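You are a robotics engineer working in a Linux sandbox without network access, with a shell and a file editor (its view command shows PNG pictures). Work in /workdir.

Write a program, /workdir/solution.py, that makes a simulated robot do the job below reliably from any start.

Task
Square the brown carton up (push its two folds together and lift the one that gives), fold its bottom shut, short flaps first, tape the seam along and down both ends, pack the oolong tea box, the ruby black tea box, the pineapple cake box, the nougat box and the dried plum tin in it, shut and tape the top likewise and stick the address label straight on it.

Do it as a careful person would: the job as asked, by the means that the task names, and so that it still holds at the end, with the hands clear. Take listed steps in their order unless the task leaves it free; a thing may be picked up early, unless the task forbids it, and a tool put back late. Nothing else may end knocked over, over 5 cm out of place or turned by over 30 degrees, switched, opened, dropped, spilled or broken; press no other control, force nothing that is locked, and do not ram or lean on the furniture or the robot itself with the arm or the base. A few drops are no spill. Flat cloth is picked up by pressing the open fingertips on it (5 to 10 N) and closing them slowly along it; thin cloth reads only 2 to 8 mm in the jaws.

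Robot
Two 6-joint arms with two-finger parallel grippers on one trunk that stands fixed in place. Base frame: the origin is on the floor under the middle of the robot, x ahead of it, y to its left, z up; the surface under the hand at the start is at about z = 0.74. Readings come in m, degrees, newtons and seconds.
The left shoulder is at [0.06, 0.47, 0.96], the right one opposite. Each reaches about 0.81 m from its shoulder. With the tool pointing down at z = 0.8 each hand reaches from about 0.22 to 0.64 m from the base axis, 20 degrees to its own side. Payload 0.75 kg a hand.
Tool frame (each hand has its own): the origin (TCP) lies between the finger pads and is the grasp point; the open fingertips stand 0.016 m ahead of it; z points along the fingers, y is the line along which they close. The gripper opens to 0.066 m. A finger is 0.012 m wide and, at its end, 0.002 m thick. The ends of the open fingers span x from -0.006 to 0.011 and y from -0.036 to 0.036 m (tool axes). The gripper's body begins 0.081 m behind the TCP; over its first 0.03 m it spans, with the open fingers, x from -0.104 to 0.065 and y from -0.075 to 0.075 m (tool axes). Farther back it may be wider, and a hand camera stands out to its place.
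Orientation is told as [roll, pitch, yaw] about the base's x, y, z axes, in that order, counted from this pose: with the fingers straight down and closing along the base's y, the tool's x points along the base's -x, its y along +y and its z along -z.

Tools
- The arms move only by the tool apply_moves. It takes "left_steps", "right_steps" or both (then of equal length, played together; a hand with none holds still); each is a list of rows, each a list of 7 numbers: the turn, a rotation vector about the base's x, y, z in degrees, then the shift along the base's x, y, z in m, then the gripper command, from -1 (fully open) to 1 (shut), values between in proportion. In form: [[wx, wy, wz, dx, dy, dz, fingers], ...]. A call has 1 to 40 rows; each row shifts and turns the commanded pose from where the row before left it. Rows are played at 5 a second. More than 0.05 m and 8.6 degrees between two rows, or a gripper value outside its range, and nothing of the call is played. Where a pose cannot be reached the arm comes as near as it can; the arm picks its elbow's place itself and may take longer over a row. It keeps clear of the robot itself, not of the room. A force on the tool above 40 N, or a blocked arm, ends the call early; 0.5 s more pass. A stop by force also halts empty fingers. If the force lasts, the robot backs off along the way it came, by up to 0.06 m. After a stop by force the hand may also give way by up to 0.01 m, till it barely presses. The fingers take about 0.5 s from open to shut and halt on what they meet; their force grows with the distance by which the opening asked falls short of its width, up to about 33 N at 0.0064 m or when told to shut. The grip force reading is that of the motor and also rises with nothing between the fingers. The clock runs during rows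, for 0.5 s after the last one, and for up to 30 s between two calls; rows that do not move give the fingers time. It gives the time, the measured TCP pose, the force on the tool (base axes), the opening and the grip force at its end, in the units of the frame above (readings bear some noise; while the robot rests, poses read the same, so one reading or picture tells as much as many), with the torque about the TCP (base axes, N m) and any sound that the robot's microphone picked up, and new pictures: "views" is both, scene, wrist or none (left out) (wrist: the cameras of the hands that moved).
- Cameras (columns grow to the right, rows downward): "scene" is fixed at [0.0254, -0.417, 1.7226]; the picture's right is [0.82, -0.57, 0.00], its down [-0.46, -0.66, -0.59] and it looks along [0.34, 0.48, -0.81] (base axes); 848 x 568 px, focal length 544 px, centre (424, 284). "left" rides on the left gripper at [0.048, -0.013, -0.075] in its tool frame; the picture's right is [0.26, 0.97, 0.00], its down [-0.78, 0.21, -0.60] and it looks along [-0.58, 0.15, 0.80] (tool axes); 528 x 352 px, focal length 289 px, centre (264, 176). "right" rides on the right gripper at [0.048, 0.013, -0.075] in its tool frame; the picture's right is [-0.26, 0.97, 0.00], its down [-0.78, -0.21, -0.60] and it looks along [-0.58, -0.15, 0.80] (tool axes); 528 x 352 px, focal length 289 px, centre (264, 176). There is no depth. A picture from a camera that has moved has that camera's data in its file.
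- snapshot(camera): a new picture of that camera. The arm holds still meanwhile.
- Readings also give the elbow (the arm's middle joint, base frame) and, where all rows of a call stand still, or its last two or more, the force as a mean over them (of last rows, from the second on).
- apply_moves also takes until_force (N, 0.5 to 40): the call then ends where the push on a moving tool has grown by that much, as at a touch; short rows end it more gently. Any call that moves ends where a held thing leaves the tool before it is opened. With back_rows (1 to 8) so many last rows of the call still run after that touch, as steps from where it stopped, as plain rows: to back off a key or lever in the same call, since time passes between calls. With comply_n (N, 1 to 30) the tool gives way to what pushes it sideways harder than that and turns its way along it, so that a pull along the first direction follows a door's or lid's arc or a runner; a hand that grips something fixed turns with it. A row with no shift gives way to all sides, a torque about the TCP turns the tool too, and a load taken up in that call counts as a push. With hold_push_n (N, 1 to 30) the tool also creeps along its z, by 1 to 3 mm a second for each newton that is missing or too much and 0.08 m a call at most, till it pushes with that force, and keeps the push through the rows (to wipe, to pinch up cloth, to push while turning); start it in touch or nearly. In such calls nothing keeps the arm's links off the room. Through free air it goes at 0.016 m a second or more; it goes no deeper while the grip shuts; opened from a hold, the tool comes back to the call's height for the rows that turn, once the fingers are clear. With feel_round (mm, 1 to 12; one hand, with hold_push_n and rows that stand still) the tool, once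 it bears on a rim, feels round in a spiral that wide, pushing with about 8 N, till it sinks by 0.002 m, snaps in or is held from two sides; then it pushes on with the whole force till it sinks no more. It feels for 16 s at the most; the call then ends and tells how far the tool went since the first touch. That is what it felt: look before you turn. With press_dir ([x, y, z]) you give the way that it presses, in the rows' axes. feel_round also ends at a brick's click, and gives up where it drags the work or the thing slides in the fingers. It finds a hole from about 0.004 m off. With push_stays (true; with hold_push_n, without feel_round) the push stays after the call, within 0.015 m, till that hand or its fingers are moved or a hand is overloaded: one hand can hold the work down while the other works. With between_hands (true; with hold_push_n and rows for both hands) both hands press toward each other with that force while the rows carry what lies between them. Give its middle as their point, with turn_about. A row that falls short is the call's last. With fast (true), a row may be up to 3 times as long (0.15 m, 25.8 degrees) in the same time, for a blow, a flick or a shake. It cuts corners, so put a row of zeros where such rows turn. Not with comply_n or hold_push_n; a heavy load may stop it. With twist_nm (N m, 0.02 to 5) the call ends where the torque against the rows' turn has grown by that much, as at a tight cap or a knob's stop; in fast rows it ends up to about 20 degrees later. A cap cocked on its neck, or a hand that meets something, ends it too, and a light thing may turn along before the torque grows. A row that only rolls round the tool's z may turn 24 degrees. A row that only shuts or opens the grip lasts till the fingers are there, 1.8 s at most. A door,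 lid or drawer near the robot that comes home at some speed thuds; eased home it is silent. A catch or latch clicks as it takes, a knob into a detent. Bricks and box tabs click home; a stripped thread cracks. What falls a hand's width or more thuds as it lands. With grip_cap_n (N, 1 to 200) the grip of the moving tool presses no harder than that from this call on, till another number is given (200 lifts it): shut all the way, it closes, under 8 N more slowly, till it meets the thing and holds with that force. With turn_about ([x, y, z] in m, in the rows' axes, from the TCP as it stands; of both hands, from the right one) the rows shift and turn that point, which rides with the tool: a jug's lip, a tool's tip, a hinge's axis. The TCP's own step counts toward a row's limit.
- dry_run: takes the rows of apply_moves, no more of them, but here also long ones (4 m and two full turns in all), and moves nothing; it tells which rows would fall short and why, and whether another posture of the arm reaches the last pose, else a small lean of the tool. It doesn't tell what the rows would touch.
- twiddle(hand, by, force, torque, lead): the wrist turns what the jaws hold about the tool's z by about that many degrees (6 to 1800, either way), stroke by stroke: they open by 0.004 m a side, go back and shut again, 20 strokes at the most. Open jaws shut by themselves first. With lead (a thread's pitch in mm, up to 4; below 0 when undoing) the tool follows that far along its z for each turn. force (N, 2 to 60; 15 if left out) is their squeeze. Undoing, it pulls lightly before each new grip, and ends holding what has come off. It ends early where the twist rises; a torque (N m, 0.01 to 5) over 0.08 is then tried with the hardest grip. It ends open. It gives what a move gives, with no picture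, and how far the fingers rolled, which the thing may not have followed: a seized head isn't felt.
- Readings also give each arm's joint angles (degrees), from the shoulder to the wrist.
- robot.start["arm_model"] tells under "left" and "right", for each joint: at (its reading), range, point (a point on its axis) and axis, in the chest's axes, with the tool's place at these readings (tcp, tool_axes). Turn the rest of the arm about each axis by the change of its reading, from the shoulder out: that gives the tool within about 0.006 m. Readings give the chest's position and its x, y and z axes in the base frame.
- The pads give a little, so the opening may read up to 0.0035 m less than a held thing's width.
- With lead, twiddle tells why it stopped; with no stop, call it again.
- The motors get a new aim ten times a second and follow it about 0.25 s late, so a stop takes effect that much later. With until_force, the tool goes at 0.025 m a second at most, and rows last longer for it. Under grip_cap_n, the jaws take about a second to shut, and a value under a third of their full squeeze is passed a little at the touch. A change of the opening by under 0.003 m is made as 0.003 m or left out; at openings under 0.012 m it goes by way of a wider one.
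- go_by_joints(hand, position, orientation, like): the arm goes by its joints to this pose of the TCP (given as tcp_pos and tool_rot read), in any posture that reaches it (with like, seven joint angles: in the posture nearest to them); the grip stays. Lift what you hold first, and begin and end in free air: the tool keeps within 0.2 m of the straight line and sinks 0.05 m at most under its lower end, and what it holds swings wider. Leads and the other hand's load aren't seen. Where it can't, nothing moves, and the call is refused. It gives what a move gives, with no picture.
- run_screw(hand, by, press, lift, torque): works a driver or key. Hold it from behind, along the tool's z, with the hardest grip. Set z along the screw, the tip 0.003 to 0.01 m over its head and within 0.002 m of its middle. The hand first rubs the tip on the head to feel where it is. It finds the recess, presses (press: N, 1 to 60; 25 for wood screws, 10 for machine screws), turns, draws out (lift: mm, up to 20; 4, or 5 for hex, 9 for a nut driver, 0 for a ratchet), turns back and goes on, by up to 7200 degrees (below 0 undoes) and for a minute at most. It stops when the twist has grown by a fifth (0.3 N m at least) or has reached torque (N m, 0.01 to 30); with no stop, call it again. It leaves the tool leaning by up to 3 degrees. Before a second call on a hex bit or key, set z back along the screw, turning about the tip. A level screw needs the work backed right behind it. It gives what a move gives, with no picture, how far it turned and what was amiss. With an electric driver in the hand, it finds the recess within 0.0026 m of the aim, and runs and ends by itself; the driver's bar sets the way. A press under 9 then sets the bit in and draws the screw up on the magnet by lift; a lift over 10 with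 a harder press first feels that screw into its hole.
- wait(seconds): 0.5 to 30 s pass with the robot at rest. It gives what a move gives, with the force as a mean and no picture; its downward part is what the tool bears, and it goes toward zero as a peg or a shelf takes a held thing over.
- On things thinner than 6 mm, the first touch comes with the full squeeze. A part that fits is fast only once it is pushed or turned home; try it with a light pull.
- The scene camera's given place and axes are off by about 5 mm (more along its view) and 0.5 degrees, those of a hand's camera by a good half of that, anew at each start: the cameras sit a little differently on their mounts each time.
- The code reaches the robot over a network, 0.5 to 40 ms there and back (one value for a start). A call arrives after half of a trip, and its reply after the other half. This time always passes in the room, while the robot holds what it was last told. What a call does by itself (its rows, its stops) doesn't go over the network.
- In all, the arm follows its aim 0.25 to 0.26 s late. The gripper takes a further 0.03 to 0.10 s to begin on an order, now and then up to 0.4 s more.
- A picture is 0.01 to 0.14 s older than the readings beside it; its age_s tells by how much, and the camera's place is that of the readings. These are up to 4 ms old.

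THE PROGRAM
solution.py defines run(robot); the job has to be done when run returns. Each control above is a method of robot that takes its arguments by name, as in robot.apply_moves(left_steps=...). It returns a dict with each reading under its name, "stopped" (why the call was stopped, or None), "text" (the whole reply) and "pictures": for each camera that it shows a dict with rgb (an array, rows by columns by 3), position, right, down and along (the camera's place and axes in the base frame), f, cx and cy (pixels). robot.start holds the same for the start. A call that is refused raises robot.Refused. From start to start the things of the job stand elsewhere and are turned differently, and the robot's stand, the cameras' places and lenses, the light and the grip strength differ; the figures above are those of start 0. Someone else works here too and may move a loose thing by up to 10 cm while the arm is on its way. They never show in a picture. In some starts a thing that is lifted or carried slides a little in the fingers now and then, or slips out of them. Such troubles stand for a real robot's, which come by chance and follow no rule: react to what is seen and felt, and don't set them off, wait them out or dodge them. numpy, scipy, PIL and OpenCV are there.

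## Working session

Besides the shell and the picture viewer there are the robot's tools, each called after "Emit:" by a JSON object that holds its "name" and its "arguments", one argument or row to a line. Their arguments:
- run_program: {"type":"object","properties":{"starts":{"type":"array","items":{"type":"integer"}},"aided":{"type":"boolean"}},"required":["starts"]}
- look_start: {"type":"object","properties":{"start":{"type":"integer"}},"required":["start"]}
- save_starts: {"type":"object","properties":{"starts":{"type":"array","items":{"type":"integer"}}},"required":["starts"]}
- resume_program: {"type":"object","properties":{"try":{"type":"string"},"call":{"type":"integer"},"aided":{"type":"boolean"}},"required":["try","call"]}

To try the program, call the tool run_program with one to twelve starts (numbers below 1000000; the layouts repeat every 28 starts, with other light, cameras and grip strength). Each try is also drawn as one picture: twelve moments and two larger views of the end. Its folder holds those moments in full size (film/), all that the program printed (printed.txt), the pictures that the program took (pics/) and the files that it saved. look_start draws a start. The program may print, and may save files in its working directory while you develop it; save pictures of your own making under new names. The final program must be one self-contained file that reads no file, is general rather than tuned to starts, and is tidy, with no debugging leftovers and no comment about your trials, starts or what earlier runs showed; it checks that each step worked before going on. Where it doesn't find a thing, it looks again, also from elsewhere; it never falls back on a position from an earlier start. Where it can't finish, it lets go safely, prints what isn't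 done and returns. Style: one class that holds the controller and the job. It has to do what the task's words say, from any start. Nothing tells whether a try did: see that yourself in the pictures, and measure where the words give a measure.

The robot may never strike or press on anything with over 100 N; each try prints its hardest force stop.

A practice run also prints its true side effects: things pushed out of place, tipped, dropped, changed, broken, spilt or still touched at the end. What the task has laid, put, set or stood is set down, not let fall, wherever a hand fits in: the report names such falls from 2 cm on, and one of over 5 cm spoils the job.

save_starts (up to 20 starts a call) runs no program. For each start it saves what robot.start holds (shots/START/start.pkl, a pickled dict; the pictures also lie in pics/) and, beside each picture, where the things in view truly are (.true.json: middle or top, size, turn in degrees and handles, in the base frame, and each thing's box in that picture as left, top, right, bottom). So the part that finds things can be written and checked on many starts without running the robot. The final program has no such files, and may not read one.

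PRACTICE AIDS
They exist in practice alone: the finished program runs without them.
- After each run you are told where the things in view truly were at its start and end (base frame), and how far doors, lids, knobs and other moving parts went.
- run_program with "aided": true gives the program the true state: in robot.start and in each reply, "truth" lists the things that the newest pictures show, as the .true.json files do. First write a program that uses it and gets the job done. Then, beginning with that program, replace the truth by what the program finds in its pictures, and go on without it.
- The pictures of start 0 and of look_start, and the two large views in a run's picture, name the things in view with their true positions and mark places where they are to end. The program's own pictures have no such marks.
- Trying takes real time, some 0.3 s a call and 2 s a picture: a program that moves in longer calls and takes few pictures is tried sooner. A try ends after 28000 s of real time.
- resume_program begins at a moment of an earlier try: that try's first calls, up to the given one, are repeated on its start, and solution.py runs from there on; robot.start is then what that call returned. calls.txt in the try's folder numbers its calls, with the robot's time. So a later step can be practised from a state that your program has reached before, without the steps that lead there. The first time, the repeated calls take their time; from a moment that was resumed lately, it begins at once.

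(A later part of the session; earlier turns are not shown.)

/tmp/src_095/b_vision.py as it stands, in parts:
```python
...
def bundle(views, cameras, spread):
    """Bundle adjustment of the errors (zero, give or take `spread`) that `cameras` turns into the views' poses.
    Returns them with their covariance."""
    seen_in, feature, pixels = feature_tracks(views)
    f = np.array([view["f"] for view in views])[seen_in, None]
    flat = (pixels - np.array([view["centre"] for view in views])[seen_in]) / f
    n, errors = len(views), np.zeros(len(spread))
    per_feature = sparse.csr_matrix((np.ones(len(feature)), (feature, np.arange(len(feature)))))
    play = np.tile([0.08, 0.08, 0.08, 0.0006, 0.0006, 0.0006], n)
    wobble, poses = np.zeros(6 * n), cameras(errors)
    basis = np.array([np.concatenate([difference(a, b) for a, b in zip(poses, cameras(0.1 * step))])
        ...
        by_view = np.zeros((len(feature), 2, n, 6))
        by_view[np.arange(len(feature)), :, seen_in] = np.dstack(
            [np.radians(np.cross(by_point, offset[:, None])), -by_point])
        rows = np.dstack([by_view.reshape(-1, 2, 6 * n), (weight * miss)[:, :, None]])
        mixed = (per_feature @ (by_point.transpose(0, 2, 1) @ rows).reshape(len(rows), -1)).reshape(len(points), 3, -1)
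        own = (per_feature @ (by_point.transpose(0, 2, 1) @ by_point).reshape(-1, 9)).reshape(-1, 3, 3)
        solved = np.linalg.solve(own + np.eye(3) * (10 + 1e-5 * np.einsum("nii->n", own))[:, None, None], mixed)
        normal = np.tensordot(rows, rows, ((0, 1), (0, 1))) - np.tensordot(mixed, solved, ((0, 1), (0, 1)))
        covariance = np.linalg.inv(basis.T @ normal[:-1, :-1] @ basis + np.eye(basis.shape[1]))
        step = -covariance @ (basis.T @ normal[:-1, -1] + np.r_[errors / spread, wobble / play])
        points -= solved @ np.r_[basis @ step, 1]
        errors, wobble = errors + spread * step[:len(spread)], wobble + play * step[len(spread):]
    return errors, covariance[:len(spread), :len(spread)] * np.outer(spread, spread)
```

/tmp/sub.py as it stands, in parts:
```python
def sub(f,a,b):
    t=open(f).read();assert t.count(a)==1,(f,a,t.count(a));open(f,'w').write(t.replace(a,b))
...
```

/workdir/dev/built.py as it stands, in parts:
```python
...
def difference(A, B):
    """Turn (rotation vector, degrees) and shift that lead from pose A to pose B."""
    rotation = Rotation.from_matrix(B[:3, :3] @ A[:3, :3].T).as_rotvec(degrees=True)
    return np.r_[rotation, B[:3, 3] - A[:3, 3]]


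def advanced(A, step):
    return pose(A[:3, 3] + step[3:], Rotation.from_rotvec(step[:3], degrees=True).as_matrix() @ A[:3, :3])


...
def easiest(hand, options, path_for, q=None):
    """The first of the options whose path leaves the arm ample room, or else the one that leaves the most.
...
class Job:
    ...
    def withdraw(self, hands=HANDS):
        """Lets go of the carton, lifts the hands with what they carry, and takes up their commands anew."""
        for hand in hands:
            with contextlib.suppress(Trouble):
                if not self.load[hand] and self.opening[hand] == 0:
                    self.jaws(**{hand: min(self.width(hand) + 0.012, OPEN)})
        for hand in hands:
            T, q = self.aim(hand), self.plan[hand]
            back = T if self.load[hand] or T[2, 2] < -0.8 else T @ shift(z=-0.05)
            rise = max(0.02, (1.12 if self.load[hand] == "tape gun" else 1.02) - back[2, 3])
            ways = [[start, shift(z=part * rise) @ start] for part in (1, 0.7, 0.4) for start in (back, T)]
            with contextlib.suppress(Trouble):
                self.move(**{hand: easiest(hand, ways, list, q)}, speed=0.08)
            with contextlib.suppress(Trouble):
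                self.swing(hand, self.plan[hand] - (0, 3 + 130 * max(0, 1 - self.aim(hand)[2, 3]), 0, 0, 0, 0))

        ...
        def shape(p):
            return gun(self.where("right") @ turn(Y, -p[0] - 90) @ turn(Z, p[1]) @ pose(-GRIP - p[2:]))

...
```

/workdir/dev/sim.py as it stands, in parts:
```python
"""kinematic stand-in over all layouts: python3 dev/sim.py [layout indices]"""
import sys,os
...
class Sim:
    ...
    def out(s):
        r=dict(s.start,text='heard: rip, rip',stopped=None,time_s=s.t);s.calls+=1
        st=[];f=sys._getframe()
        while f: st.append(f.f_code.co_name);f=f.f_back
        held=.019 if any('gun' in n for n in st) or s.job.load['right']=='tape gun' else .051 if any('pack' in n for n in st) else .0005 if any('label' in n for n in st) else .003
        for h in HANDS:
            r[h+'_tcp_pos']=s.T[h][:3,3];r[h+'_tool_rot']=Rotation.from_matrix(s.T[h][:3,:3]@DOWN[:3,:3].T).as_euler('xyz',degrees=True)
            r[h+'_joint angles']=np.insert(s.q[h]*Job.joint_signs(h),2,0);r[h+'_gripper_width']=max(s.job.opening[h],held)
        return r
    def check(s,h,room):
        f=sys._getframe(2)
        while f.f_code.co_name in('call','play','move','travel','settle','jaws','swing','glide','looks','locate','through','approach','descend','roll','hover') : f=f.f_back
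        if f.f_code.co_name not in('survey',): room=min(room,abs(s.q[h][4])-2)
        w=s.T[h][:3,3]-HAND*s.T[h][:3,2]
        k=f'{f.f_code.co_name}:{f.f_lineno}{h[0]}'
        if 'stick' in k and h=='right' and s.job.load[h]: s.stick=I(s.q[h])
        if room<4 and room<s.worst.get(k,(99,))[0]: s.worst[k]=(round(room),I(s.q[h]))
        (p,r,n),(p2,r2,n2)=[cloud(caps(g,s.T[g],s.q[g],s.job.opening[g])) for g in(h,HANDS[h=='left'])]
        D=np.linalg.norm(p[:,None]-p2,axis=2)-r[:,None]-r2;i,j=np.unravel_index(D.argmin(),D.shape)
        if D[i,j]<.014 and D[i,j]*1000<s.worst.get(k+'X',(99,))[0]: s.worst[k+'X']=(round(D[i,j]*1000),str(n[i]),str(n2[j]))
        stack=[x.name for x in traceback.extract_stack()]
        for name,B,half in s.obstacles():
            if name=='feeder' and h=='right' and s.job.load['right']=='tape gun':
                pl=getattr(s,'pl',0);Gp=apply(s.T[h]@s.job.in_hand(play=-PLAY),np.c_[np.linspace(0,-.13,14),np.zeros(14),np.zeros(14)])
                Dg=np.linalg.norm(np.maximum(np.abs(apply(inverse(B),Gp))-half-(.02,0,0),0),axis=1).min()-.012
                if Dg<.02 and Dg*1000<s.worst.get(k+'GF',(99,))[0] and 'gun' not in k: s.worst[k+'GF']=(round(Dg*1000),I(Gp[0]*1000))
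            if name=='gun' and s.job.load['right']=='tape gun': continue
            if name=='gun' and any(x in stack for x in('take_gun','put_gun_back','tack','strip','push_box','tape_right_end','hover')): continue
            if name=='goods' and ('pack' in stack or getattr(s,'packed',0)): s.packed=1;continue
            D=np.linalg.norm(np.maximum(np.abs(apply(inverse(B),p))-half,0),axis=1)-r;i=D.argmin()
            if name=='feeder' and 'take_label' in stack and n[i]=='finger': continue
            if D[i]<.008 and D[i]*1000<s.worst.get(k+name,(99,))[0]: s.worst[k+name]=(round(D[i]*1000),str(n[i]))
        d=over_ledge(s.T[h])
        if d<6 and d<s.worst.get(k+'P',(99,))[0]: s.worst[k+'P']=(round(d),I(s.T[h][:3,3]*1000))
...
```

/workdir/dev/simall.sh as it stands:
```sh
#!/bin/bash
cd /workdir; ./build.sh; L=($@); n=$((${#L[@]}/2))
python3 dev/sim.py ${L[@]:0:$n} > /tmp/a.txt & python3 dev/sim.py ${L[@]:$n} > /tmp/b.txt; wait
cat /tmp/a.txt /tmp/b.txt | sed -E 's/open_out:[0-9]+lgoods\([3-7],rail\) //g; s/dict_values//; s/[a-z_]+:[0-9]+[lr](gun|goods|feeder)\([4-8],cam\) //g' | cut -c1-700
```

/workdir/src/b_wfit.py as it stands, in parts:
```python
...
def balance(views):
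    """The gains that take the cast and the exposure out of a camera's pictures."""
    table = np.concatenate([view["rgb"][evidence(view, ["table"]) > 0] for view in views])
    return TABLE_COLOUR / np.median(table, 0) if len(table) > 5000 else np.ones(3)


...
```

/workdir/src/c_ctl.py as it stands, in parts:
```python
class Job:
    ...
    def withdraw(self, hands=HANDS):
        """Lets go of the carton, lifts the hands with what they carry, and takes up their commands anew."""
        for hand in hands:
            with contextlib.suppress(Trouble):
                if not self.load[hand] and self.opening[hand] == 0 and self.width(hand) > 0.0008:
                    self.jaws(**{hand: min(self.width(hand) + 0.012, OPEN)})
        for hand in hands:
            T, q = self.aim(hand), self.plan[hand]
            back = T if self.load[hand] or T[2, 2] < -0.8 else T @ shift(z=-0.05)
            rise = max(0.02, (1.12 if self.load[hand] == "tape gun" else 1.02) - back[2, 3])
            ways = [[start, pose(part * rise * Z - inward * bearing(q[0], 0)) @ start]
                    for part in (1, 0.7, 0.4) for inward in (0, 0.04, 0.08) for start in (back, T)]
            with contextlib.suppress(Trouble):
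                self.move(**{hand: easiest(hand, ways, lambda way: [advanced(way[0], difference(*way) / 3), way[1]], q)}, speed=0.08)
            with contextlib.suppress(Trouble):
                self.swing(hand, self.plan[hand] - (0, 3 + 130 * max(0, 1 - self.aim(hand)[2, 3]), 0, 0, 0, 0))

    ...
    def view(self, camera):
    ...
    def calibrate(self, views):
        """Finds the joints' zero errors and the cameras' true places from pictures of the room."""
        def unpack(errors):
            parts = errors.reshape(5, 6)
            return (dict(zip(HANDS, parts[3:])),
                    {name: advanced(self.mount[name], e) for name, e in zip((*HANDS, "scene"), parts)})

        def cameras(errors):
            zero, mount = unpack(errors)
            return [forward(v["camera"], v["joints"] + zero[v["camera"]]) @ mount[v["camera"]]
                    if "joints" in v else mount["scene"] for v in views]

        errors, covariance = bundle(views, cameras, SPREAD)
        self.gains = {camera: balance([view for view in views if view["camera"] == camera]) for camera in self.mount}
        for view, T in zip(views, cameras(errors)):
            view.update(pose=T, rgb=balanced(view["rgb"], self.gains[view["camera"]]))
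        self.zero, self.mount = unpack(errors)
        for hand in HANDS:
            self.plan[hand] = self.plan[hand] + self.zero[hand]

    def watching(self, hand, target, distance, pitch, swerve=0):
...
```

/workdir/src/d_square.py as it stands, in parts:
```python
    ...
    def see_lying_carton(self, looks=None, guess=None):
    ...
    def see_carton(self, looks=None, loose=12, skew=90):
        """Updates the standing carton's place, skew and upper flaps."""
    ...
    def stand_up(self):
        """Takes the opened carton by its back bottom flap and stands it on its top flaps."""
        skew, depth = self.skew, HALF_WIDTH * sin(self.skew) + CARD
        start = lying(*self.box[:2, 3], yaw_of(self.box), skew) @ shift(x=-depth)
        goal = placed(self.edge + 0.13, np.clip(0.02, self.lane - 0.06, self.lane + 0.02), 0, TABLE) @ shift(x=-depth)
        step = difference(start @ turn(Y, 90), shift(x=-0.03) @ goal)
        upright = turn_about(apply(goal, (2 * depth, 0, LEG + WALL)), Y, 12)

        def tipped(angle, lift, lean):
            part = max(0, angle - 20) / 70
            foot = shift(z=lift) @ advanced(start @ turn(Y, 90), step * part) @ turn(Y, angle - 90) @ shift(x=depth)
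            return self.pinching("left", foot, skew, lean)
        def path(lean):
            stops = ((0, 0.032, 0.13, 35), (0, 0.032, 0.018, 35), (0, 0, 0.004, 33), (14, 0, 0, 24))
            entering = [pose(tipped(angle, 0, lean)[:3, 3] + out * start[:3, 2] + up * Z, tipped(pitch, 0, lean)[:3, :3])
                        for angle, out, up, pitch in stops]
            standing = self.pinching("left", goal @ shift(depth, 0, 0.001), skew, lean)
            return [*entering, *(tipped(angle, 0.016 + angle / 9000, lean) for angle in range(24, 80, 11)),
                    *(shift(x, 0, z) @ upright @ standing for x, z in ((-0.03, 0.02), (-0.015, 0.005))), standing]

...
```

```bash
cd /workdir && python3 - <<'E'
import sys;sys.path.insert(0,'dev')
from sub import *
sub('src/c_ctl.py','easiest(hand, ways, lambda way: [advanced(way[0], difference(*way) / 3), way[1]], q)','easiest(hand, ways, list, q)')
sub('src/d_square.py','''        skew, depth = self.skew, HALF_WIDTH * sin(self.skew) + CARD
''','''        if self.legs:
            return self.see_carton(skew=self.skew + 7)
        if self.lean:
            self.see_lying_carton()
        skew, depth = self.skew, HALF_WIDTH * sin(self.skew) + CARD
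''')
sub('src/c_ctl.py','''        errors, covariance = bundle(views, cameras, SPREAD)
''','''        errors = bundle(views, cameras, SPREAD)
''')
sub('src/c_ctl.py','''        self.zero, self.mount = unpack(errors)
        for hand in HANDS:
            self.plan[hand] = self.plan[hand] + self.zero[hand]
''','''        zero, self.mount = unpack(errors)
        for hand in HANDS:
            self.zero[hand], self.plan[hand] = self.zero[hand] + zero[hand], self.plan[hand] + zero[hand]
''')
sub('src/b_vision.py','''into the views' poses.
    Returns them with their covariance."""''','''into the views' poses."""''')
sub('src/b_vision.py','''        covariance = np.linalg.inv(basis.T @ normal[:-1, :-1] @ basis + np.eye(basis.shape[1]))
        step = -covariance @ (basis.T @ normal[:-1, -1] + np.r_[errors / spread, wobble / play])
''','''        step = -np.linalg.solve(basis.T @ normal[:-1, :-1] @ basis + np.eye(basis.shape[1]),
                                basis.T @ normal[:-1, -1] + np.r_[errors / spread, wobble / play])
''')
sub('src/b_vision.py','    return errors, covariance[:len(spread), :len(spread)] * np.outer(spread, spread)','    return errors')
sub('src/c_ctl.py','''        self.gains = {camera: balance(''','''        gains = {camera: balance(''')
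sub('src/c_ctl.py','''self.gains[view["camera"]]))
''','''gains[view["camera"]]))
        self.gains = {camera: self.gains.get(camera, 1) * gain for camera, gain in gains.items()}
''')
sub('dev/sim.py',"r[h+'_gripper_width']=","r[h+'_force']=[0,0,9*(s.T[h][2,3]<.758)];r[h+'_gripper_width']=")
sub('dev/sim.py',"'descend','roll'","'descend','touch_down','roll'")
E
cat solution.py; dev/simall.sh 0 1 3 4 5 6 8 9 13 15 16 23 24 27
```

```text
import sys; sys.path.insert(0,'/workdir/dev')
from run import *
def run(robot):
    drive(robot,dict(closed=2,closed2=2,labelled=2))
0 (470,155) ([28, 40]) 0 890s 406 calls (66,31,124,-163,48,82) [] 5 swings 
1 (420,102) ([33, 40]) 0 889s 406 calls (66,31,124,-163,48,82) stand_up:1011lP(6,(297,16,849)) quarter_turn:1377rgun(-7,cam) quarter_turn:1376rgun(-3,cam) [] 5 swings 
3 (470,102) ([28, 40]) -16 891s 406 calls (55,31,124,-17,-49,-78) open_out:947rgun(4,finger) open_out:951rgun(6,finger) quarter_turn:1377rgun(-6,cam) quarter_turn:1376rgun(-1,cam) [] 6 swings 
4 (470,5) ([44, 40]) -24 886s 406 calls (47,31,127,-36,-55,-69) [] 6 swings 
5 (470,105) ([28, 40]) -32 891s 406 calls (47,35,118,-48,-55,-60) open_out:966lgoods(0,finger) quarter_turn:1377rgun(1,cam) [] 6 swings 
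6 (470,5) ([44, 40]) 0 885s 406 calls (61,29,129,11,-50,-95) go_over:1435l(2,(-19,50,48,-3,109,173)) pick:1446l(2,(-19,55,52,-3,100,173)) pick:1448l(2,(-19,46,71,-3,90,173)) pick:1450l(1,(-19,46,72,-3,88,174)) pick:1451l(1,(-20,47,78,-3,82,174)) pick:1455l(1,(-20,44,78,-3,85,174)) [] 6 swings 
8 (420,155) ([33, 40]) 24 890s 405 calls (74,37,112,-120,54,54) open_out:952lgoods(8,rail) stand_up:1011lP(6,(297,69,849)) quarter_turn:1376rgun(-7,cam) quarter_turn:1377rgun(-7,cam) close:1344rGF(19,(354,-236,805)) stick_label:1570rP(3,(302,-31,871)) [] 4 swings 
9 (520,155) ([52, 40]) 0 895s 407 calls (61,32,120,12,-45,-96) see_lying_carton:884r(3,(39,36,34,6,102,-49)) inspect_tape:1323l(4,(-60,26,35,0,103,15)) [] 8 swings 
13 (420,155) ([33, 40]) -32 896s 406 calls (47,35,118,-48,-55,-60) open_out:952lgoods(8,rail) stand_up:1011lP(6,(297,69,849)) quarter_turn:1376rgun(-7,cam) quarter_turn:1377rgun(-7,cam) [] 6 swings 
15 (420,55) ([33, 40]) -8 891s 406 calls (60,31,125,0,-48,-87) stand_up:1011lP(6,(297,-31,849)) quarter_turn:1377rgun(-1,cam) [] 6 swings 
16 (420,205) ([33, 40]) -8 896s 408 calls (62,32,121,2,-45,-88) see_lying_carton:884r(4,(49,36,35,6,101,-49)) stand_up:1011lP(6,(297,119,849)) quarter_turn:1376rgun(-7,cam) quarter_turn:1377rgun(-7,cam) quarter_turn:1373rgun(6,stalk) close:1344rGF(-11,(354,-236,805)) tape_right_end:1251rGF(-10,(354,-232,806)) take_label:1545rP(2,(289,-273,828)) take_label:1547rP(5,(293,-276,827)) [] 6 swings 
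23 (420,205) ([33, 40]) 16 892s 407 calls (72,36,112,-131,49,60) see_lying_carton:884r(4,(49,36,35,6,101,-49)) open_out:946rgun(4,finger) open_out:947rgun(0,finger) open_out:951rgun(1,finger) stand_up:1011lP(6,(297,119,849)) quarter_turn:1376rgun(-7,cam) quarter_turn:1377rgun(-7,cam) quarter_turn:1373rgun(0,finger) quarter_turn:1375rgun(1,finger) fold_long_flaps:1119rgun(7,rail) fold_long_flaps:1127rgun(7,rail) fold_long_flaps:1128rgun(8,rail) close:1344rGF(0,(354,-236,805)) tape_right_end:1251rGF(2,(354,-232,806)) [] 4 swings 
24 (420,155) ([33, 40]) 32 891s 405 calls (77,40,106,-108,60,47) stand_up:1011lP(6,(297,69,849)) quarter_turn:1376rgun(-7,cam) quarter_turn:1377rgun(-7,cam) close:1344rGF(18,(354,-236,805)) take_label:1545rP(5,(283,-350,826)) stick_label:1570rP(-1,(299,-24,870)) [] 4 swings 
27 (470,205) ([52, 40]) -24 897s 407 calls (53,34,118,-32,-49,-68) [] 8 swings 
```

Emit:
{"name": "run_program", "arguments": {
  "starts": [34,35,38,39,41,45,46,47,48,49,52,53],
  "aided": true
}}

```text
start 34: the program ran to its end; ended at 703 s after 542 calls; force stops 0; side effects: parcel plums is still touched; picture: runs/097_start34/film.png
truly, at the start (base frame, m): brown carton middle [0.47, 0.005, 0.742], turned -90.0 degrees; oolong tea box middle [0.559, 0.295, 0.766], turned -102.0 degrees; brown carton inside top [0.425, 0.005, 0.818], turned -90.0 degrees; ruby black tea box middle [0.539, 0.203, 0.766], turned -102.0 degrees; pineapple cake box middle [0.449, 0.319, 0.764], turned -102.0 degrees; nougat box middle [0.429, 0.227, 0.764], turned -102.0 degrees; dried plum tin middle [0.344, 0.293, 0.766], turned -102.0 degrees; address label middle [0.396, -0.529, 0.815], turned -98.0 degrees; brown carton back bottom flap middle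 [0.381, -0.145, 0.751], turned to 0.0 degrees (shut 90.0, open 0.0); brown carton right bottom flap middle [0.385, -0.18, 0.744], turned to -0.0 degrees (shut 90.0, open 0.0); brown carton back wall middle [0.47, -0.145, 0.751], turned to 178.0 degrees (shut 90.0, open 0.0); brown carton front bottom flap middle [0.381, 0.005, 0.742], turned to 0.0 degrees (shut 90.0, open 0.0); brown carton right wall middle [0.47, -0.18, 0.744], turned to 2.0 degrees (shut 90.0, open 0.0); brown carton left bottom flap middle [0.385, 0.04, 0.748], turned to 0.0 degrees (shut 90.0, open 0.0); white parts board middle [0.453, 0.27, 0.743], turned -102.0 degrees; brown carton left wall middle [0.47, 0.04, 0.748], turned to 2.0 degrees (shut 90.0, open 0.0)
truly, at the end (base frame, m): brown carton middle [0.464, -0.034, 0.792], turned -92.0 degrees; oolong tea box middle [0.431, -0.08, 0.766], turned 176.0 degrees; brown carton inside top [0.387, -0.031, 0.748], turned -92.0 degrees; ruby black tea box middle [0.434, 0.024, 0.766], turned 4.0 degrees; pineapple cake box middle [0.349, -0.089, 0.764], turned -3.0 degrees; nougat box middle [0.353, -0.019, 0.762], turned 179.0 degrees; dried plum tin middle [0.388, 0.059, 0.943], turned -68.0 degrees; address label middle [0.396, -0.529, 0.815], turned -98.0 degrees; brown carton left top flap middle [0.394, 0.114, 0.862], turned to -52.7 degrees (shut 90.0, open 0.0); brown carton back top flap middle [0.279, -0.02, 0.865], turned to -54.6 degrees (shut 90.0, open 0.0); brown carton left wall middle [0.391, 0.084, 0.792], turned to 92.4 degrees (shut 90.0, open 0.0); brown carton front top flap middle [0.493, -0.035, 0.867], turned to -51.0 degrees (shut 90.0, open 0.0); brown carton back wall middle [0.311, -0.022, 0.792], turned to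 87.6 degrees (shut 90.0, open 0.0); brown carton left bottom flap middle [0.388, 0.046, 0.745], turned to 89.7 degrees (shut 90.0, open 0.0); brown carton back bottom flap middle [0.349, -0.023, 0.742], turned to 90.0 degrees (shut 90.0, open 0.0); brown carton front bottom flap middle [0.426, -0.032, 0.742], turned to 90.0 degrees (shut 90.0, open 0.0)
truly, parts that move: brown carton back bottom flap turns from 90 (shut) to 0 (open) degrees: 0 at the start, -7.1 to 90.3 on the way, 90 at the end; brown carton right bottom flap turns from 90 (shut) to 0 (open) degrees: -0 at the start, -6.2 to 131.4 on the way, 89.7 at the end; brown carton back wall turns from 90 (shut) to 0 (open) degrees: 178 at the start, 45 to 178 on the way, 87.6 at the end; brown carton front bottom flap turns from 90 (shut) to 0 (open) degrees: 0 at the start, -1.5 to 90.3 on the way, 90 at the end; brown carton right wall turns from 90 (shut) to 0 (open) degrees: 2 at the start, 2 to 135 on the way, 92.4 at the end; brown carton left bottom flap turns from 90 (shut) to 0 (open) degrees: 0 at the start, -7 to 134.1 on the way, 89.7 at the end; brown carton left wall turns from 90 (shut) to 0 (open) degrees: 2 at the start, 2 to 135 on the way, 92.4 at the end; brown carton right top flap turns from 90 (shut) to 0 (open) degrees: -0 at the start, -98.2 to -0 on the way, -51.9 at the end

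start 35: the program ran to its end; ended at 1072 s after 835 calls; force stops 0; side effects: none; picture: runs/097_start35/film.png
truly, at the start (base frame, m): brown carton middle [0.47, 0.105, 0.742], turned -90.0 degrees; oolong tea box middle [0.536, 0.389, 0.766], turned -92.0 degrees; brown carton inside top [0.425, 0.105, 0.818], turned -90.0 degrees; ruby black tea box middle [0.533, 0.295, 0.766], turned -92.0 degrees; pineapple cake box middle [0.423, 0.392, 0.764], turned -92.0 degrees; nougat box middle [0.42, 0.298, 0.764], turned -92.0 degrees; address label middle [0.404, -0.437, 0.815], turned -81.0 degrees; brown carton back bottom flap middle [0.381, -0.045, 0.751], turned to 0.0 degrees (shut 90.0, open 0.0); brown carton back wall middle [0.47, -0.045, 0.751], turned to 178.0 degrees (shut 90.0, open 0.0); brown carton right wall middle [0.47, -0.08, 0.744], turned to 2.0 degrees (shut 90.0, open 0.0); white parts board middle [0.437, 0.345, 0.743], turned -92.0 degrees; brown carton front bottom flap middle [0.381, 0.105, 0.742], turned to 0.0 degrees (shut 90.0, open 0.0); brown carton left bottom flap middle [0.385, 0.14, 0.748], turned to 0.0 degrees (shut 90.0, open 0.0); brown carton back top flap middle [0.559, -0.045, 0.751], turned to 0.0 degrees (shut 90.0, open 0.0); brown carton left wall middle [0.47, 0.14, 0.748], turned to 2.0 degrees (shut 90.0, open 0.0); red tape gun middle [0.453, -0.256, 0.769], turned 2.0 degrees
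truly, at the end (base frame, m): brown carton middle [0.448, 0.046, 0.792], turned -87.0 degrees; address label middle [0.346, 0.047, 0.845], turned 4.0 degrees; brown carton right top flap middle [0.377, -0.029, 0.839], turned to 90.0 degrees (shut 90.0, open 0.0); brown carton left top flap middle [0.366, 0.118, 0.839], turned to 90.0 degrees (shut 90.0, open 0.0); brown carton back top flap middle [0.333, 0.045, 0.843], turned to 90.3 degrees (shut 90.0, open 0.0); brown carton right wall middle [0.377, -0.067, 0.792], turned to 91.9 degrees (shut 90.0, open 0.0); brown carton front top flap middle [0.41, 0.044, 0.843], turned to 90.1 degrees (shut 90.0, open 0.0); brown carton left wall middle [0.366, 0.156, 0.792], turned to 91.9 degrees (shut 90.0, open 0.0); brown carton back wall middle [0.295, 0.043, 0.792], turned to 88.1 degrees (shut 90.0, open 0.0); red tape gun middle [0.443, -0.248, 0.769], turned 7.0 degrees
truly, parts that move: brown carton back bottom flap turns from 90 (shut) to 0 (open) degrees: 0 at the start, -8.6 to 90.3 on the way, 90 at the end; brown carton back wall turns from 90 (shut) to 0 (open) degrees: 178 at the start, 45 to 178 on the way, 88.1 at the end; brown carton right wall turns from 90 (shut) to 0 (open) degrees: 2 at the start, 2 to 135 on the way, 91.9 at the end; brown carton front bottom flap turns from 90 (shut) to 0 (open) degrees: 0 at the start, -1.1 to 90.3 on the way, 90 at the end; brown carton left bottom flap turns from 90 (shut) to 0 (open) degrees: 0 at the start, -6 to 132.7 on the way, 89.7 at the end; brown carton back top flap turns from 90 (shut) to 0 (open) degrees: 0 at the start, -107.3 to 90.3 on the way, 90.3 at the end; brown carton left wall turns from 90 (shut) to 0 (open) degrees: 2 at the start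, 2 to 135 on the way, 91.9 at the end; brown carton right bottom flap turns from 90 (shut) to 0 (open) degrees: -0 at the start, -6.4 to 133.6 on the way, 89.7 at the end

start 38: the program ran to its end; ended at 1068 s after 828 calls; force stops 0; side effects: none; picture: runs/097_start38/film.png
truly, at the start (base frame, m): brown carton middle [0.47, 0.105, 0.742], turned -90.0 degrees; oolong tea box middle [0.572, 0.408, 0.766], turned -93.0 degrees; brown carton inside top [0.425, 0.105, 0.818], turned -90.0 degrees; ruby black tea box middle [0.567, 0.314, 0.766], turned -93.0 degrees; pineapple cake box middle [0.459, 0.414, 0.764], turned -93.0 degrees; nougat box middle [0.455, 0.32, 0.764], turned -93.0 degrees; dried plum tin middle [0.36, 0.371, 0.766], turned -93.0 degrees; address label middle [0.479, -0.425, 0.815], turned -87.0 degrees; brown carton back bottom flap middle [0.381, -0.045, 0.751], turned to 0.0 degrees (shut 90.0, open 0.0); brown carton front bottom flap middle [0.381, 0.105, 0.742], turned to 0.0 degrees (shut 90.0, open 0.0); brown carton left bottom flap middle [0.385, 0.14, 0.748], turned to 0.0 degrees (shut 90.0, open 0.0); white parts board middle [0.472, 0.366, 0.743], turned -93.0 degrees; brown carton back wall middle [0.47, -0.045, 0.751], turned to 178.0 degrees (shut 90.0, open 0.0); brown carton left wall middle [0.47, 0.14, 0.748], turned to 2.0 degrees (shut 90.0, open 0.0); brown carton back top flap middle [0.559, -0.045, 0.751], turned to 0.0 degrees (shut 90.0, open 0.0); brown carton front top flap middle [0.559, 0.105, 0.742], turned to 0.0 degrees (shut 90.0, open 0.0)
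truly, at the end (base frame, m): brown carton middle [0.434, 0.046, 0.792], turned -88.0 degrees; address label middle [0.337, 0.045, 0.845], turned 3.0 degrees; brown carton right top flap middle [0.362, -0.029, 0.839], turned to 90.0 degrees (shut 90.0, open 0.0); brown carton left top flap middle [0.353, 0.118, 0.839], turned to 90.0 degrees (shut 90.0, open 0.0); brown carton back top flap middle [0.319, 0.046, 0.843], turned to 90.3 degrees (shut 90.0, open 0.0); brown carton right wall middle [0.362, -0.067, 0.792], turned to 91.8 degrees (shut 90.0, open 0.0); brown carton left wall middle [0.353, 0.157, 0.792], turned to 91.8 degrees (shut 90.0, open 0.0); brown carton front top flap middle [0.396, 0.044, 0.843], turned to 90.1 degrees (shut 90.0, open 0.0); brown carton back wall middle [0.281, 0.044, 0.792], turned to 88.2 degrees (shut 90.0, open 0.0); red tape gun middle [0.456, -0.253, 0.769], turned 16.0 degrees
truly, parts that move: brown carton back bottom flap turns from 90 (shut) to 0 (open) degrees: 0 at the start, -7 to 90.3 on the way, 90 at the end; brown carton front bottom flap turns from 90 (shut) to 0 (open) degrees: 0 at the start, 0 to 90.3 on the way, 90 at the end; brown carton left bottom flap turns from 90 (shut) to 0 (open) degrees: 0 at the start, 0 to 133.8 on the way, 89.7 at the end; brown carton back wall turns from 90 (shut) to 0 (open) degrees: 178 at the start, 45 to 178 on the way, 88.2 at the end; brown carton left wall turns from 90 (shut) to 0 (open) degrees: 2 at the start, 2 to 135 on the way, 91.8 at the end; brown carton back top flap turns from 90 (shut) to 0 (open) degrees: 0 at the start, -101.8 to 90.3 on the way, 90.3 at the end; brown carton front top flap turns from 90 (shut) to 0 (open) degrees: 0 at the start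, -92.9 to 90.3 on the way, 90.1 at the end; brown carton right bottom flap turns from 90 (shut) to 0 (open) degrees: -0 at the start, -1.2 to 133.7 on the way, 89.7 at the end

start 39: the program ran to its end; ended at 1044 s after 795 calls; force stops 0; side effects: none; picture: runs/097_start39/film.png
truly, at the start (base frame, m): brown carton middle [0.42, 0.105, 0.742], turned -90.0 degrees; oolong tea box middle [0.519, 0.404, 0.766], turned -99.0 degrees; brown carton inside top [0.375, 0.105, 0.818], turned -90.0 degrees; ruby black tea box middle [0.504, 0.312, 0.766], turned -99.0 degrees; pineapple cake box middle [0.408, 0.422, 0.764], turned -99.0 degrees; nougat box middle [0.393, 0.33, 0.764], turned -99.0 degrees; dried plum tin middle [0.305, 0.392, 0.766], turned -99.0 degrees; address label middle [0.341, -0.428, 0.815], turned -105.0 degrees; brown carton back bottom flap middle [0.331, -0.045, 0.751], turned to 0.0 degrees (shut 90.0, open 0.0); brown carton back wall middle [0.42, -0.045, 0.751], turned to 178.0 degrees (shut 90.0, open 0.0); brown carton front bottom flap middle [0.331, 0.105, 0.742], turned to 0.0 degrees (shut 90.0, open 0.0); white parts board middle [0.415, 0.374, 0.743], turned -99.0 degrees; brown carton left bottom flap middle [0.335, 0.14, 0.748], turned to 0.0 degrees (shut 90.0, open 0.0); brown carton left wall middle [0.42, 0.14, 0.748], turned to 2.0 degrees (shut 90.0, open 0.0); brown carton back top flap middle [0.509, -0.045, 0.751], turned to 0.0 degrees (shut 90.0, open 0.0); brown carton front top flap middle [0.509, 0.105, 0.742], turned to 0.0 degrees (shut 90.0, open 0.0)
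truly, at the end (base frame, m): brown carton middle [0.436, 0.042, 0.792], turned -87.0 degrees; address label middle [0.338, 0.03, 0.849], turned 3.0 degrees; brown carton right top flap middle [0.365, -0.034, 0.839], turned to 90.0 degrees (shut 90.0, open 0.0); brown carton left top flap middle [0.354, 0.113, 0.839], turned to 90.0 degrees (shut 90.0, open 0.0); brown carton back top flap middle [0.321, 0.04, 0.843], turned to 90.3 degrees (shut 90.0, open 0.0); brown carton right wall middle [0.366, -0.072, 0.792], turned to 91.8 degrees (shut 90.0, open 0.0); brown carton front top flap middle [0.398, 0.039, 0.843], turned to 90.1 degrees (shut 90.0, open 0.0); brown carton left wall middle [0.353, 0.151, 0.792], turned to 91.8 degrees (shut 90.0, open 0.0); red tape gun middle [0.406, -0.255, 0.769], turned 15.0 degrees; brown carton back wall middle [0.283, 0.038, 0.792], turned to 88.2 degrees (shut 90.0, open 0.0)
truly, parts that move: brown carton back bottom flap turns from 90 (shut) to 0 (open) degrees: 0 at the start, -7 to 90.3 on the way, 90 at the end; brown carton back wall turns from 90 (shut) to 0 (open) degrees: 178 at the start, 45 to 178 on the way, 88.2 at the end; brown carton front bottom flap turns from 90 (shut) to 0 (open) degrees: 0 at the start, 0 to 90.3 on the way, 90 at the end; brown carton left bottom flap turns from 90 (shut) to 0 (open) degrees: 0 at the start, -0.1 to 134.5 on the way, 89.7 at the end; brown carton left wall turns from 90 (shut) to 0 (open) degrees: 2 at the start, 2 to 135 on the way, 91.8 at the end; brown carton back top flap turns from 90 (shut) to 0 (open) degrees: 0 at the start, -102 to 90.3 on the way, 90.3 at the end; brown carton front top flap turns from 90 (shut) to 0 (open) degrees: 0 at the start,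 -95.7 to 90.3 on the way, 90.1 at the end; brown carton right bottom flap turns from 90 (shut) to 0 (open) degrees: -0 at the start, -7 to 133.6 on the way, 89.7 at the end

start 41: the program ran to its end; ended at 1052 s after 818 calls; force stops 3, the hardest at 49 N; side effects: parcel label feed tipped; parcel board was pushed out of place; parcel label is still touched; parcel label feed is still touched; picture: runs/097_start41/film.png
truly, at the start (base frame, m): brown carton middle [0.42, 0.155, 0.742], turned -90.0 degrees; oolong tea box middle [0.52, 0.432, 0.766], turned -98.0 degrees; brown carton inside top [0.375, 0.155, 0.818], turned -90.0 degrees; ruby black tea box middle [0.507, 0.339, 0.766], turned -98.0 degrees; pineapple cake box middle [0.408, 0.447, 0.764], turned -98.0 degrees; nougat box middle [0.395, 0.354, 0.764], turned -98.0 degrees; dried plum tin middle [0.305, 0.413, 0.766], turned -98.0 degrees; address label middle [0.434, -0.383, 0.815], turned -99.0 degrees; label feeder middle [0.459, -0.387, 0.777], turned -99.0 degrees; white parts board middle [0.416, 0.398, 0.743], turned -98.0 degrees; red tape gun middle [0.42, -0.21, 0.769], turned 10.0 degrees; brown carton left bottom flap middle [0.335, 0.19, 0.748], turned to 0.0 degrees (shut 90.0, open 0.0); brown carton left wall middle [0.42, 0.19, 0.748], turned to 2.0 degrees (shut 90.0, open 0.0); brown carton front bottom flap middle [0.331, 0.155, 0.742], turned to 0.0 degrees (shut 90.0, open 0.0); brown carton left top flap middle [0.505, 0.19, 0.748], turned to 0.0 degrees (shut 90.0, open 0.0)
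truly, at the end (base frame, m): brown carton middle [0.402, 0.349, 0.792], turned -79.0 degrees; address label middle [0.43, 0.195, 0.824], turned -37.0 degrees; brown carton right top flap middle [0.341, 0.265, 0.839], turned to 89.9 degrees (shut 90.0, open 0.0); label feeder middle [0.403, 0.158, 0.799], turned -37.0 degrees; brown carton right wall middle [0.347, 0.228, 0.792], turned to 92.0 degrees (shut 90.0, open 0.0); brown carton left top flap middle [0.312, 0.41, 0.839], turned to 89.9 degrees (shut 90.0, open 0.0); brown carton back top flap middle [0.288, 0.333, 0.843], turned to 90.2 degrees (shut 90.0, open 0.0); brown carton front top flap middle [0.365, 0.342, 0.843], turned to 90.1 degrees (shut 90.0, open 0.0); brown carton left wall middle [0.306, 0.448, 0.792], turned to 92.0 degrees (shut 90.0, open 0.0); brown carton back wall middle [0.25, 0.326, 0.792], turned to 88.0 degrees (shut 90.0, open 0.0); white parts board middle [0.441, 0.535, 0.743], turned -116.0 degrees; red tape gun middle [0.382, -0.153, 0.769], turned 58.0 degrees; leaflet middle [0.802, 0.153, 0.873], turned -103.0 degrees
truly, parts that move: brown carton left bottom flap turns from 90 (shut) to 0 (open) degrees: 0 at the start, -8.9 to 133.8 on the way, 89.7 at the end; brown carton left wall turns from 90 (shut) to 0 (open) degrees: 2 at the start, 2 to 135 on the way, 92 at the end; brown carton front bottom flap turns from 90 (shut) to 0 (open) degrees: 0 at the start, -5.9 to 90.3 on the way, 90 at the end; brown carton left top flap turns from 90 (shut) to 0 (open) degrees: 0 at the start, -104 to 133.7 on the way, 89.9 at the end; brown carton front top flap turns from 90 (shut) to 0 (open) degrees: 0 at the start, -104.1 to 90.3 on the way, 90.1 at the end; brown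 carton right bottom flap turns from 90 (shut) to 0 (open) degrees: -0 at the start, -8.1 to 132.8 on the way, 89.7 at the end; brown carton back bottom flap turns from 90 (shut) to 0 (open) degrees: 0 at the start, -7.4 to 90.3 on the way, 90 at the end; brown carton right wall turns from 90 (shut) to 0 (open) degrees: 2 at the start, 2 to 135 on the way, 92 at the end

start 45: the program ran to its end; ended at 988 s after 768 calls; force stops 0; side effects: none; picture: runs/097_start45/film.png
truly, at the start (base frame, m): brown carton middle [0.42, 0.105, 0.742], turned -90.0 degrees; oolong tea box middle [0.517, 0.405, 0.766], turned -85.0 degrees; brown carton inside top [0.375, 0.105, 0.818], turned -90.0 degrees; ruby black tea box middle [0.526, 0.311, 0.766], turned -85.0 degrees; pineapple cake box middle [0.404, 0.394, 0.764], turned -85.0 degrees; nougat box middle [0.413, 0.301, 0.764], turned -85.0 degrees; dried plum tin middle [0.312, 0.338, 0.766], turned -85.0 degrees; address label middle [0.424, -0.44, 0.815], turned -77.0 degrees; brown carton back bottom flap middle [0.331, -0.045, 0.751], turned to 0.0 degrees (shut 90.0, open 0.0); brown carton front bottom flap middle [0.331, 0.105, 0.742], turned to 0.0 degrees (shut 90.0, open 0.0); brown carton left bottom flap middle [0.335, 0.14, 0.748], turned to 0.0 degrees (shut 90.0, open 0.0); brown carton back wall middle [0.42, -0.045, 0.751], turned to 178.0 degrees (shut 90.0, open 0.0); white parts board middle [0.424, 0.349, 0.743], turned -85.0 degrees; brown carton left wall middle [0.42, 0.14, 0.748], turned to 2.0 degrees (shut 90.0, open 0.0); brown carton back top flap middle [0.509, -0.045, 0.751], turned to 0.0 degrees (shut 90.0, open 0.0); brown carton front top flap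 middle [0.509, 0.105, 0.742], turned to 0.0 degrees (shut 90.0, open 0.0)
truly, at the end (base frame, m): brown carton middle [0.444, 0.041, 0.792], turned -88.0 degrees; address label middle [0.343, 0.034, 0.845], turned 2.0 degrees; brown carton right top flap middle [0.371, -0.033, 0.839], turned to 90.0 degrees (shut 90.0, open 0.0); brown carton left top flap middle [0.363, 0.114, 0.839], turned to 90.0 degrees (shut 90.0, open 0.0); brown carton back top flap middle [0.328, 0.042, 0.843], turned to 90.3 degrees (shut 90.0, open 0.0); brown carton right wall middle [0.371, -0.071, 0.792], turned to 91.8 degrees (shut 90.0, open 0.0); brown carton front top flap middle [0.406, 0.04, 0.843], turned to 90.1 degrees (shut 90.0, open 0.0); brown carton left wall middle [0.363, 0.152, 0.792], turned to 91.8 degrees (shut 90.0, open 0.0); brown carton back wall middle [0.29, 0.04, 0.792], turned to 88.2 degrees (shut 90.0, open 0.0); red tape gun middle [0.415, -0.259, 0.769], turned 8.0 degrees
truly, parts that move: brown carton back bottom flap turns from 90 (shut) to 0 (open) degrees: 0 at the start, -7.1 to 90.2 on the way, 90 at the end; brown carton front bottom flap turns from 90 (shut) to 0 (open) degrees: 0 at the start, 0 to 90.3 on the way, 90 at the end; brown carton left bottom flap turns from 90 (shut) to 0 (open) degrees: 0 at the start, -1.5 to 134.2 on the way, 89.7 at the end; brown carton back wall turns from 90 (shut) to 0 (open) degrees: 178 at the start, 45 to 178 on the way, 88.2 at the end; brown carton left wall turns from 90 (shut) to 0 (open) degrees: 2 at the start, 2 to 135 on the way, 91.8 at the end; brown carton back top flap turns from 90 (shut) to 0 (open) degrees: 0 at the start, -104.1 to 90.3 on the way, 90.3 at the end; brown carton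 front top flap turns from 90 (shut) to 0 (open) degrees: 0 at the start, -97.3 to 90.2 on the way, 90.1 at the end; brown carton right wall turns from 90 (shut) to 0 (open) degrees: 2 at the start, 2 to 135 on the way, 91.8 at the end

start 46: the program ran to its end; ended at 595 s after 480 calls; force stops 0; side effects: none; picture: runs/097_start46/film.png
truly, at the start (base frame, m): brown carton middle [0.42, 0.055, 0.742], turned -90.0 degrees; oolong tea box middle [0.522, 0.368, 0.766], turned -100.0 degrees; brown carton inside top [0.375, 0.055, 0.818], turned -90.0 degrees; ruby black tea box middle [0.507, 0.275, 0.766], turned -100.0 degrees; pineapple cake box middle [0.411, 0.387, 0.764], turned -100.0 degrees; nougat box middle [0.395, 0.294, 0.764], turned -100.0 degrees; dried plum tin middle [0.307, 0.357, 0.766], turned -100.0 degrees; address label middle [0.375, -0.485, 0.815], turned -79.0 degrees; brown carton front bottom flap middle [0.331, 0.055, 0.742], turned to 0.0 degrees (shut 90.0, open 0.0); brown carton left bottom flap middle [0.335, 0.09, 0.748], turned to 0.0 degrees (shut 90.0, open 0.0); brown carton back bottom flap middle [0.331, -0.095, 0.751], turned to 0.0 degrees (shut 90.0, open 0.0); brown carton left wall middle [0.42, 0.09, 0.748], turned to 2.0 degrees (shut 90.0, open 0.0); brown carton back wall middle [0.42, -0.095, 0.751], turned to 178.0 degrees (shut 90.0, open 0.0); brown carton front top flap middle [0.509, 0.055, 0.742], turned to 0.0 degrees (shut 90.0, open 0.0); brown carton left top flap middle [0.505, 0.09, 0.748], turned to 0.0 degrees (shut 90.0, open 0.0); brown carton back top flap middle [0.509, -0.095, 0.751], turned to 0.0 degrees (shut 90.0, open 0.0)
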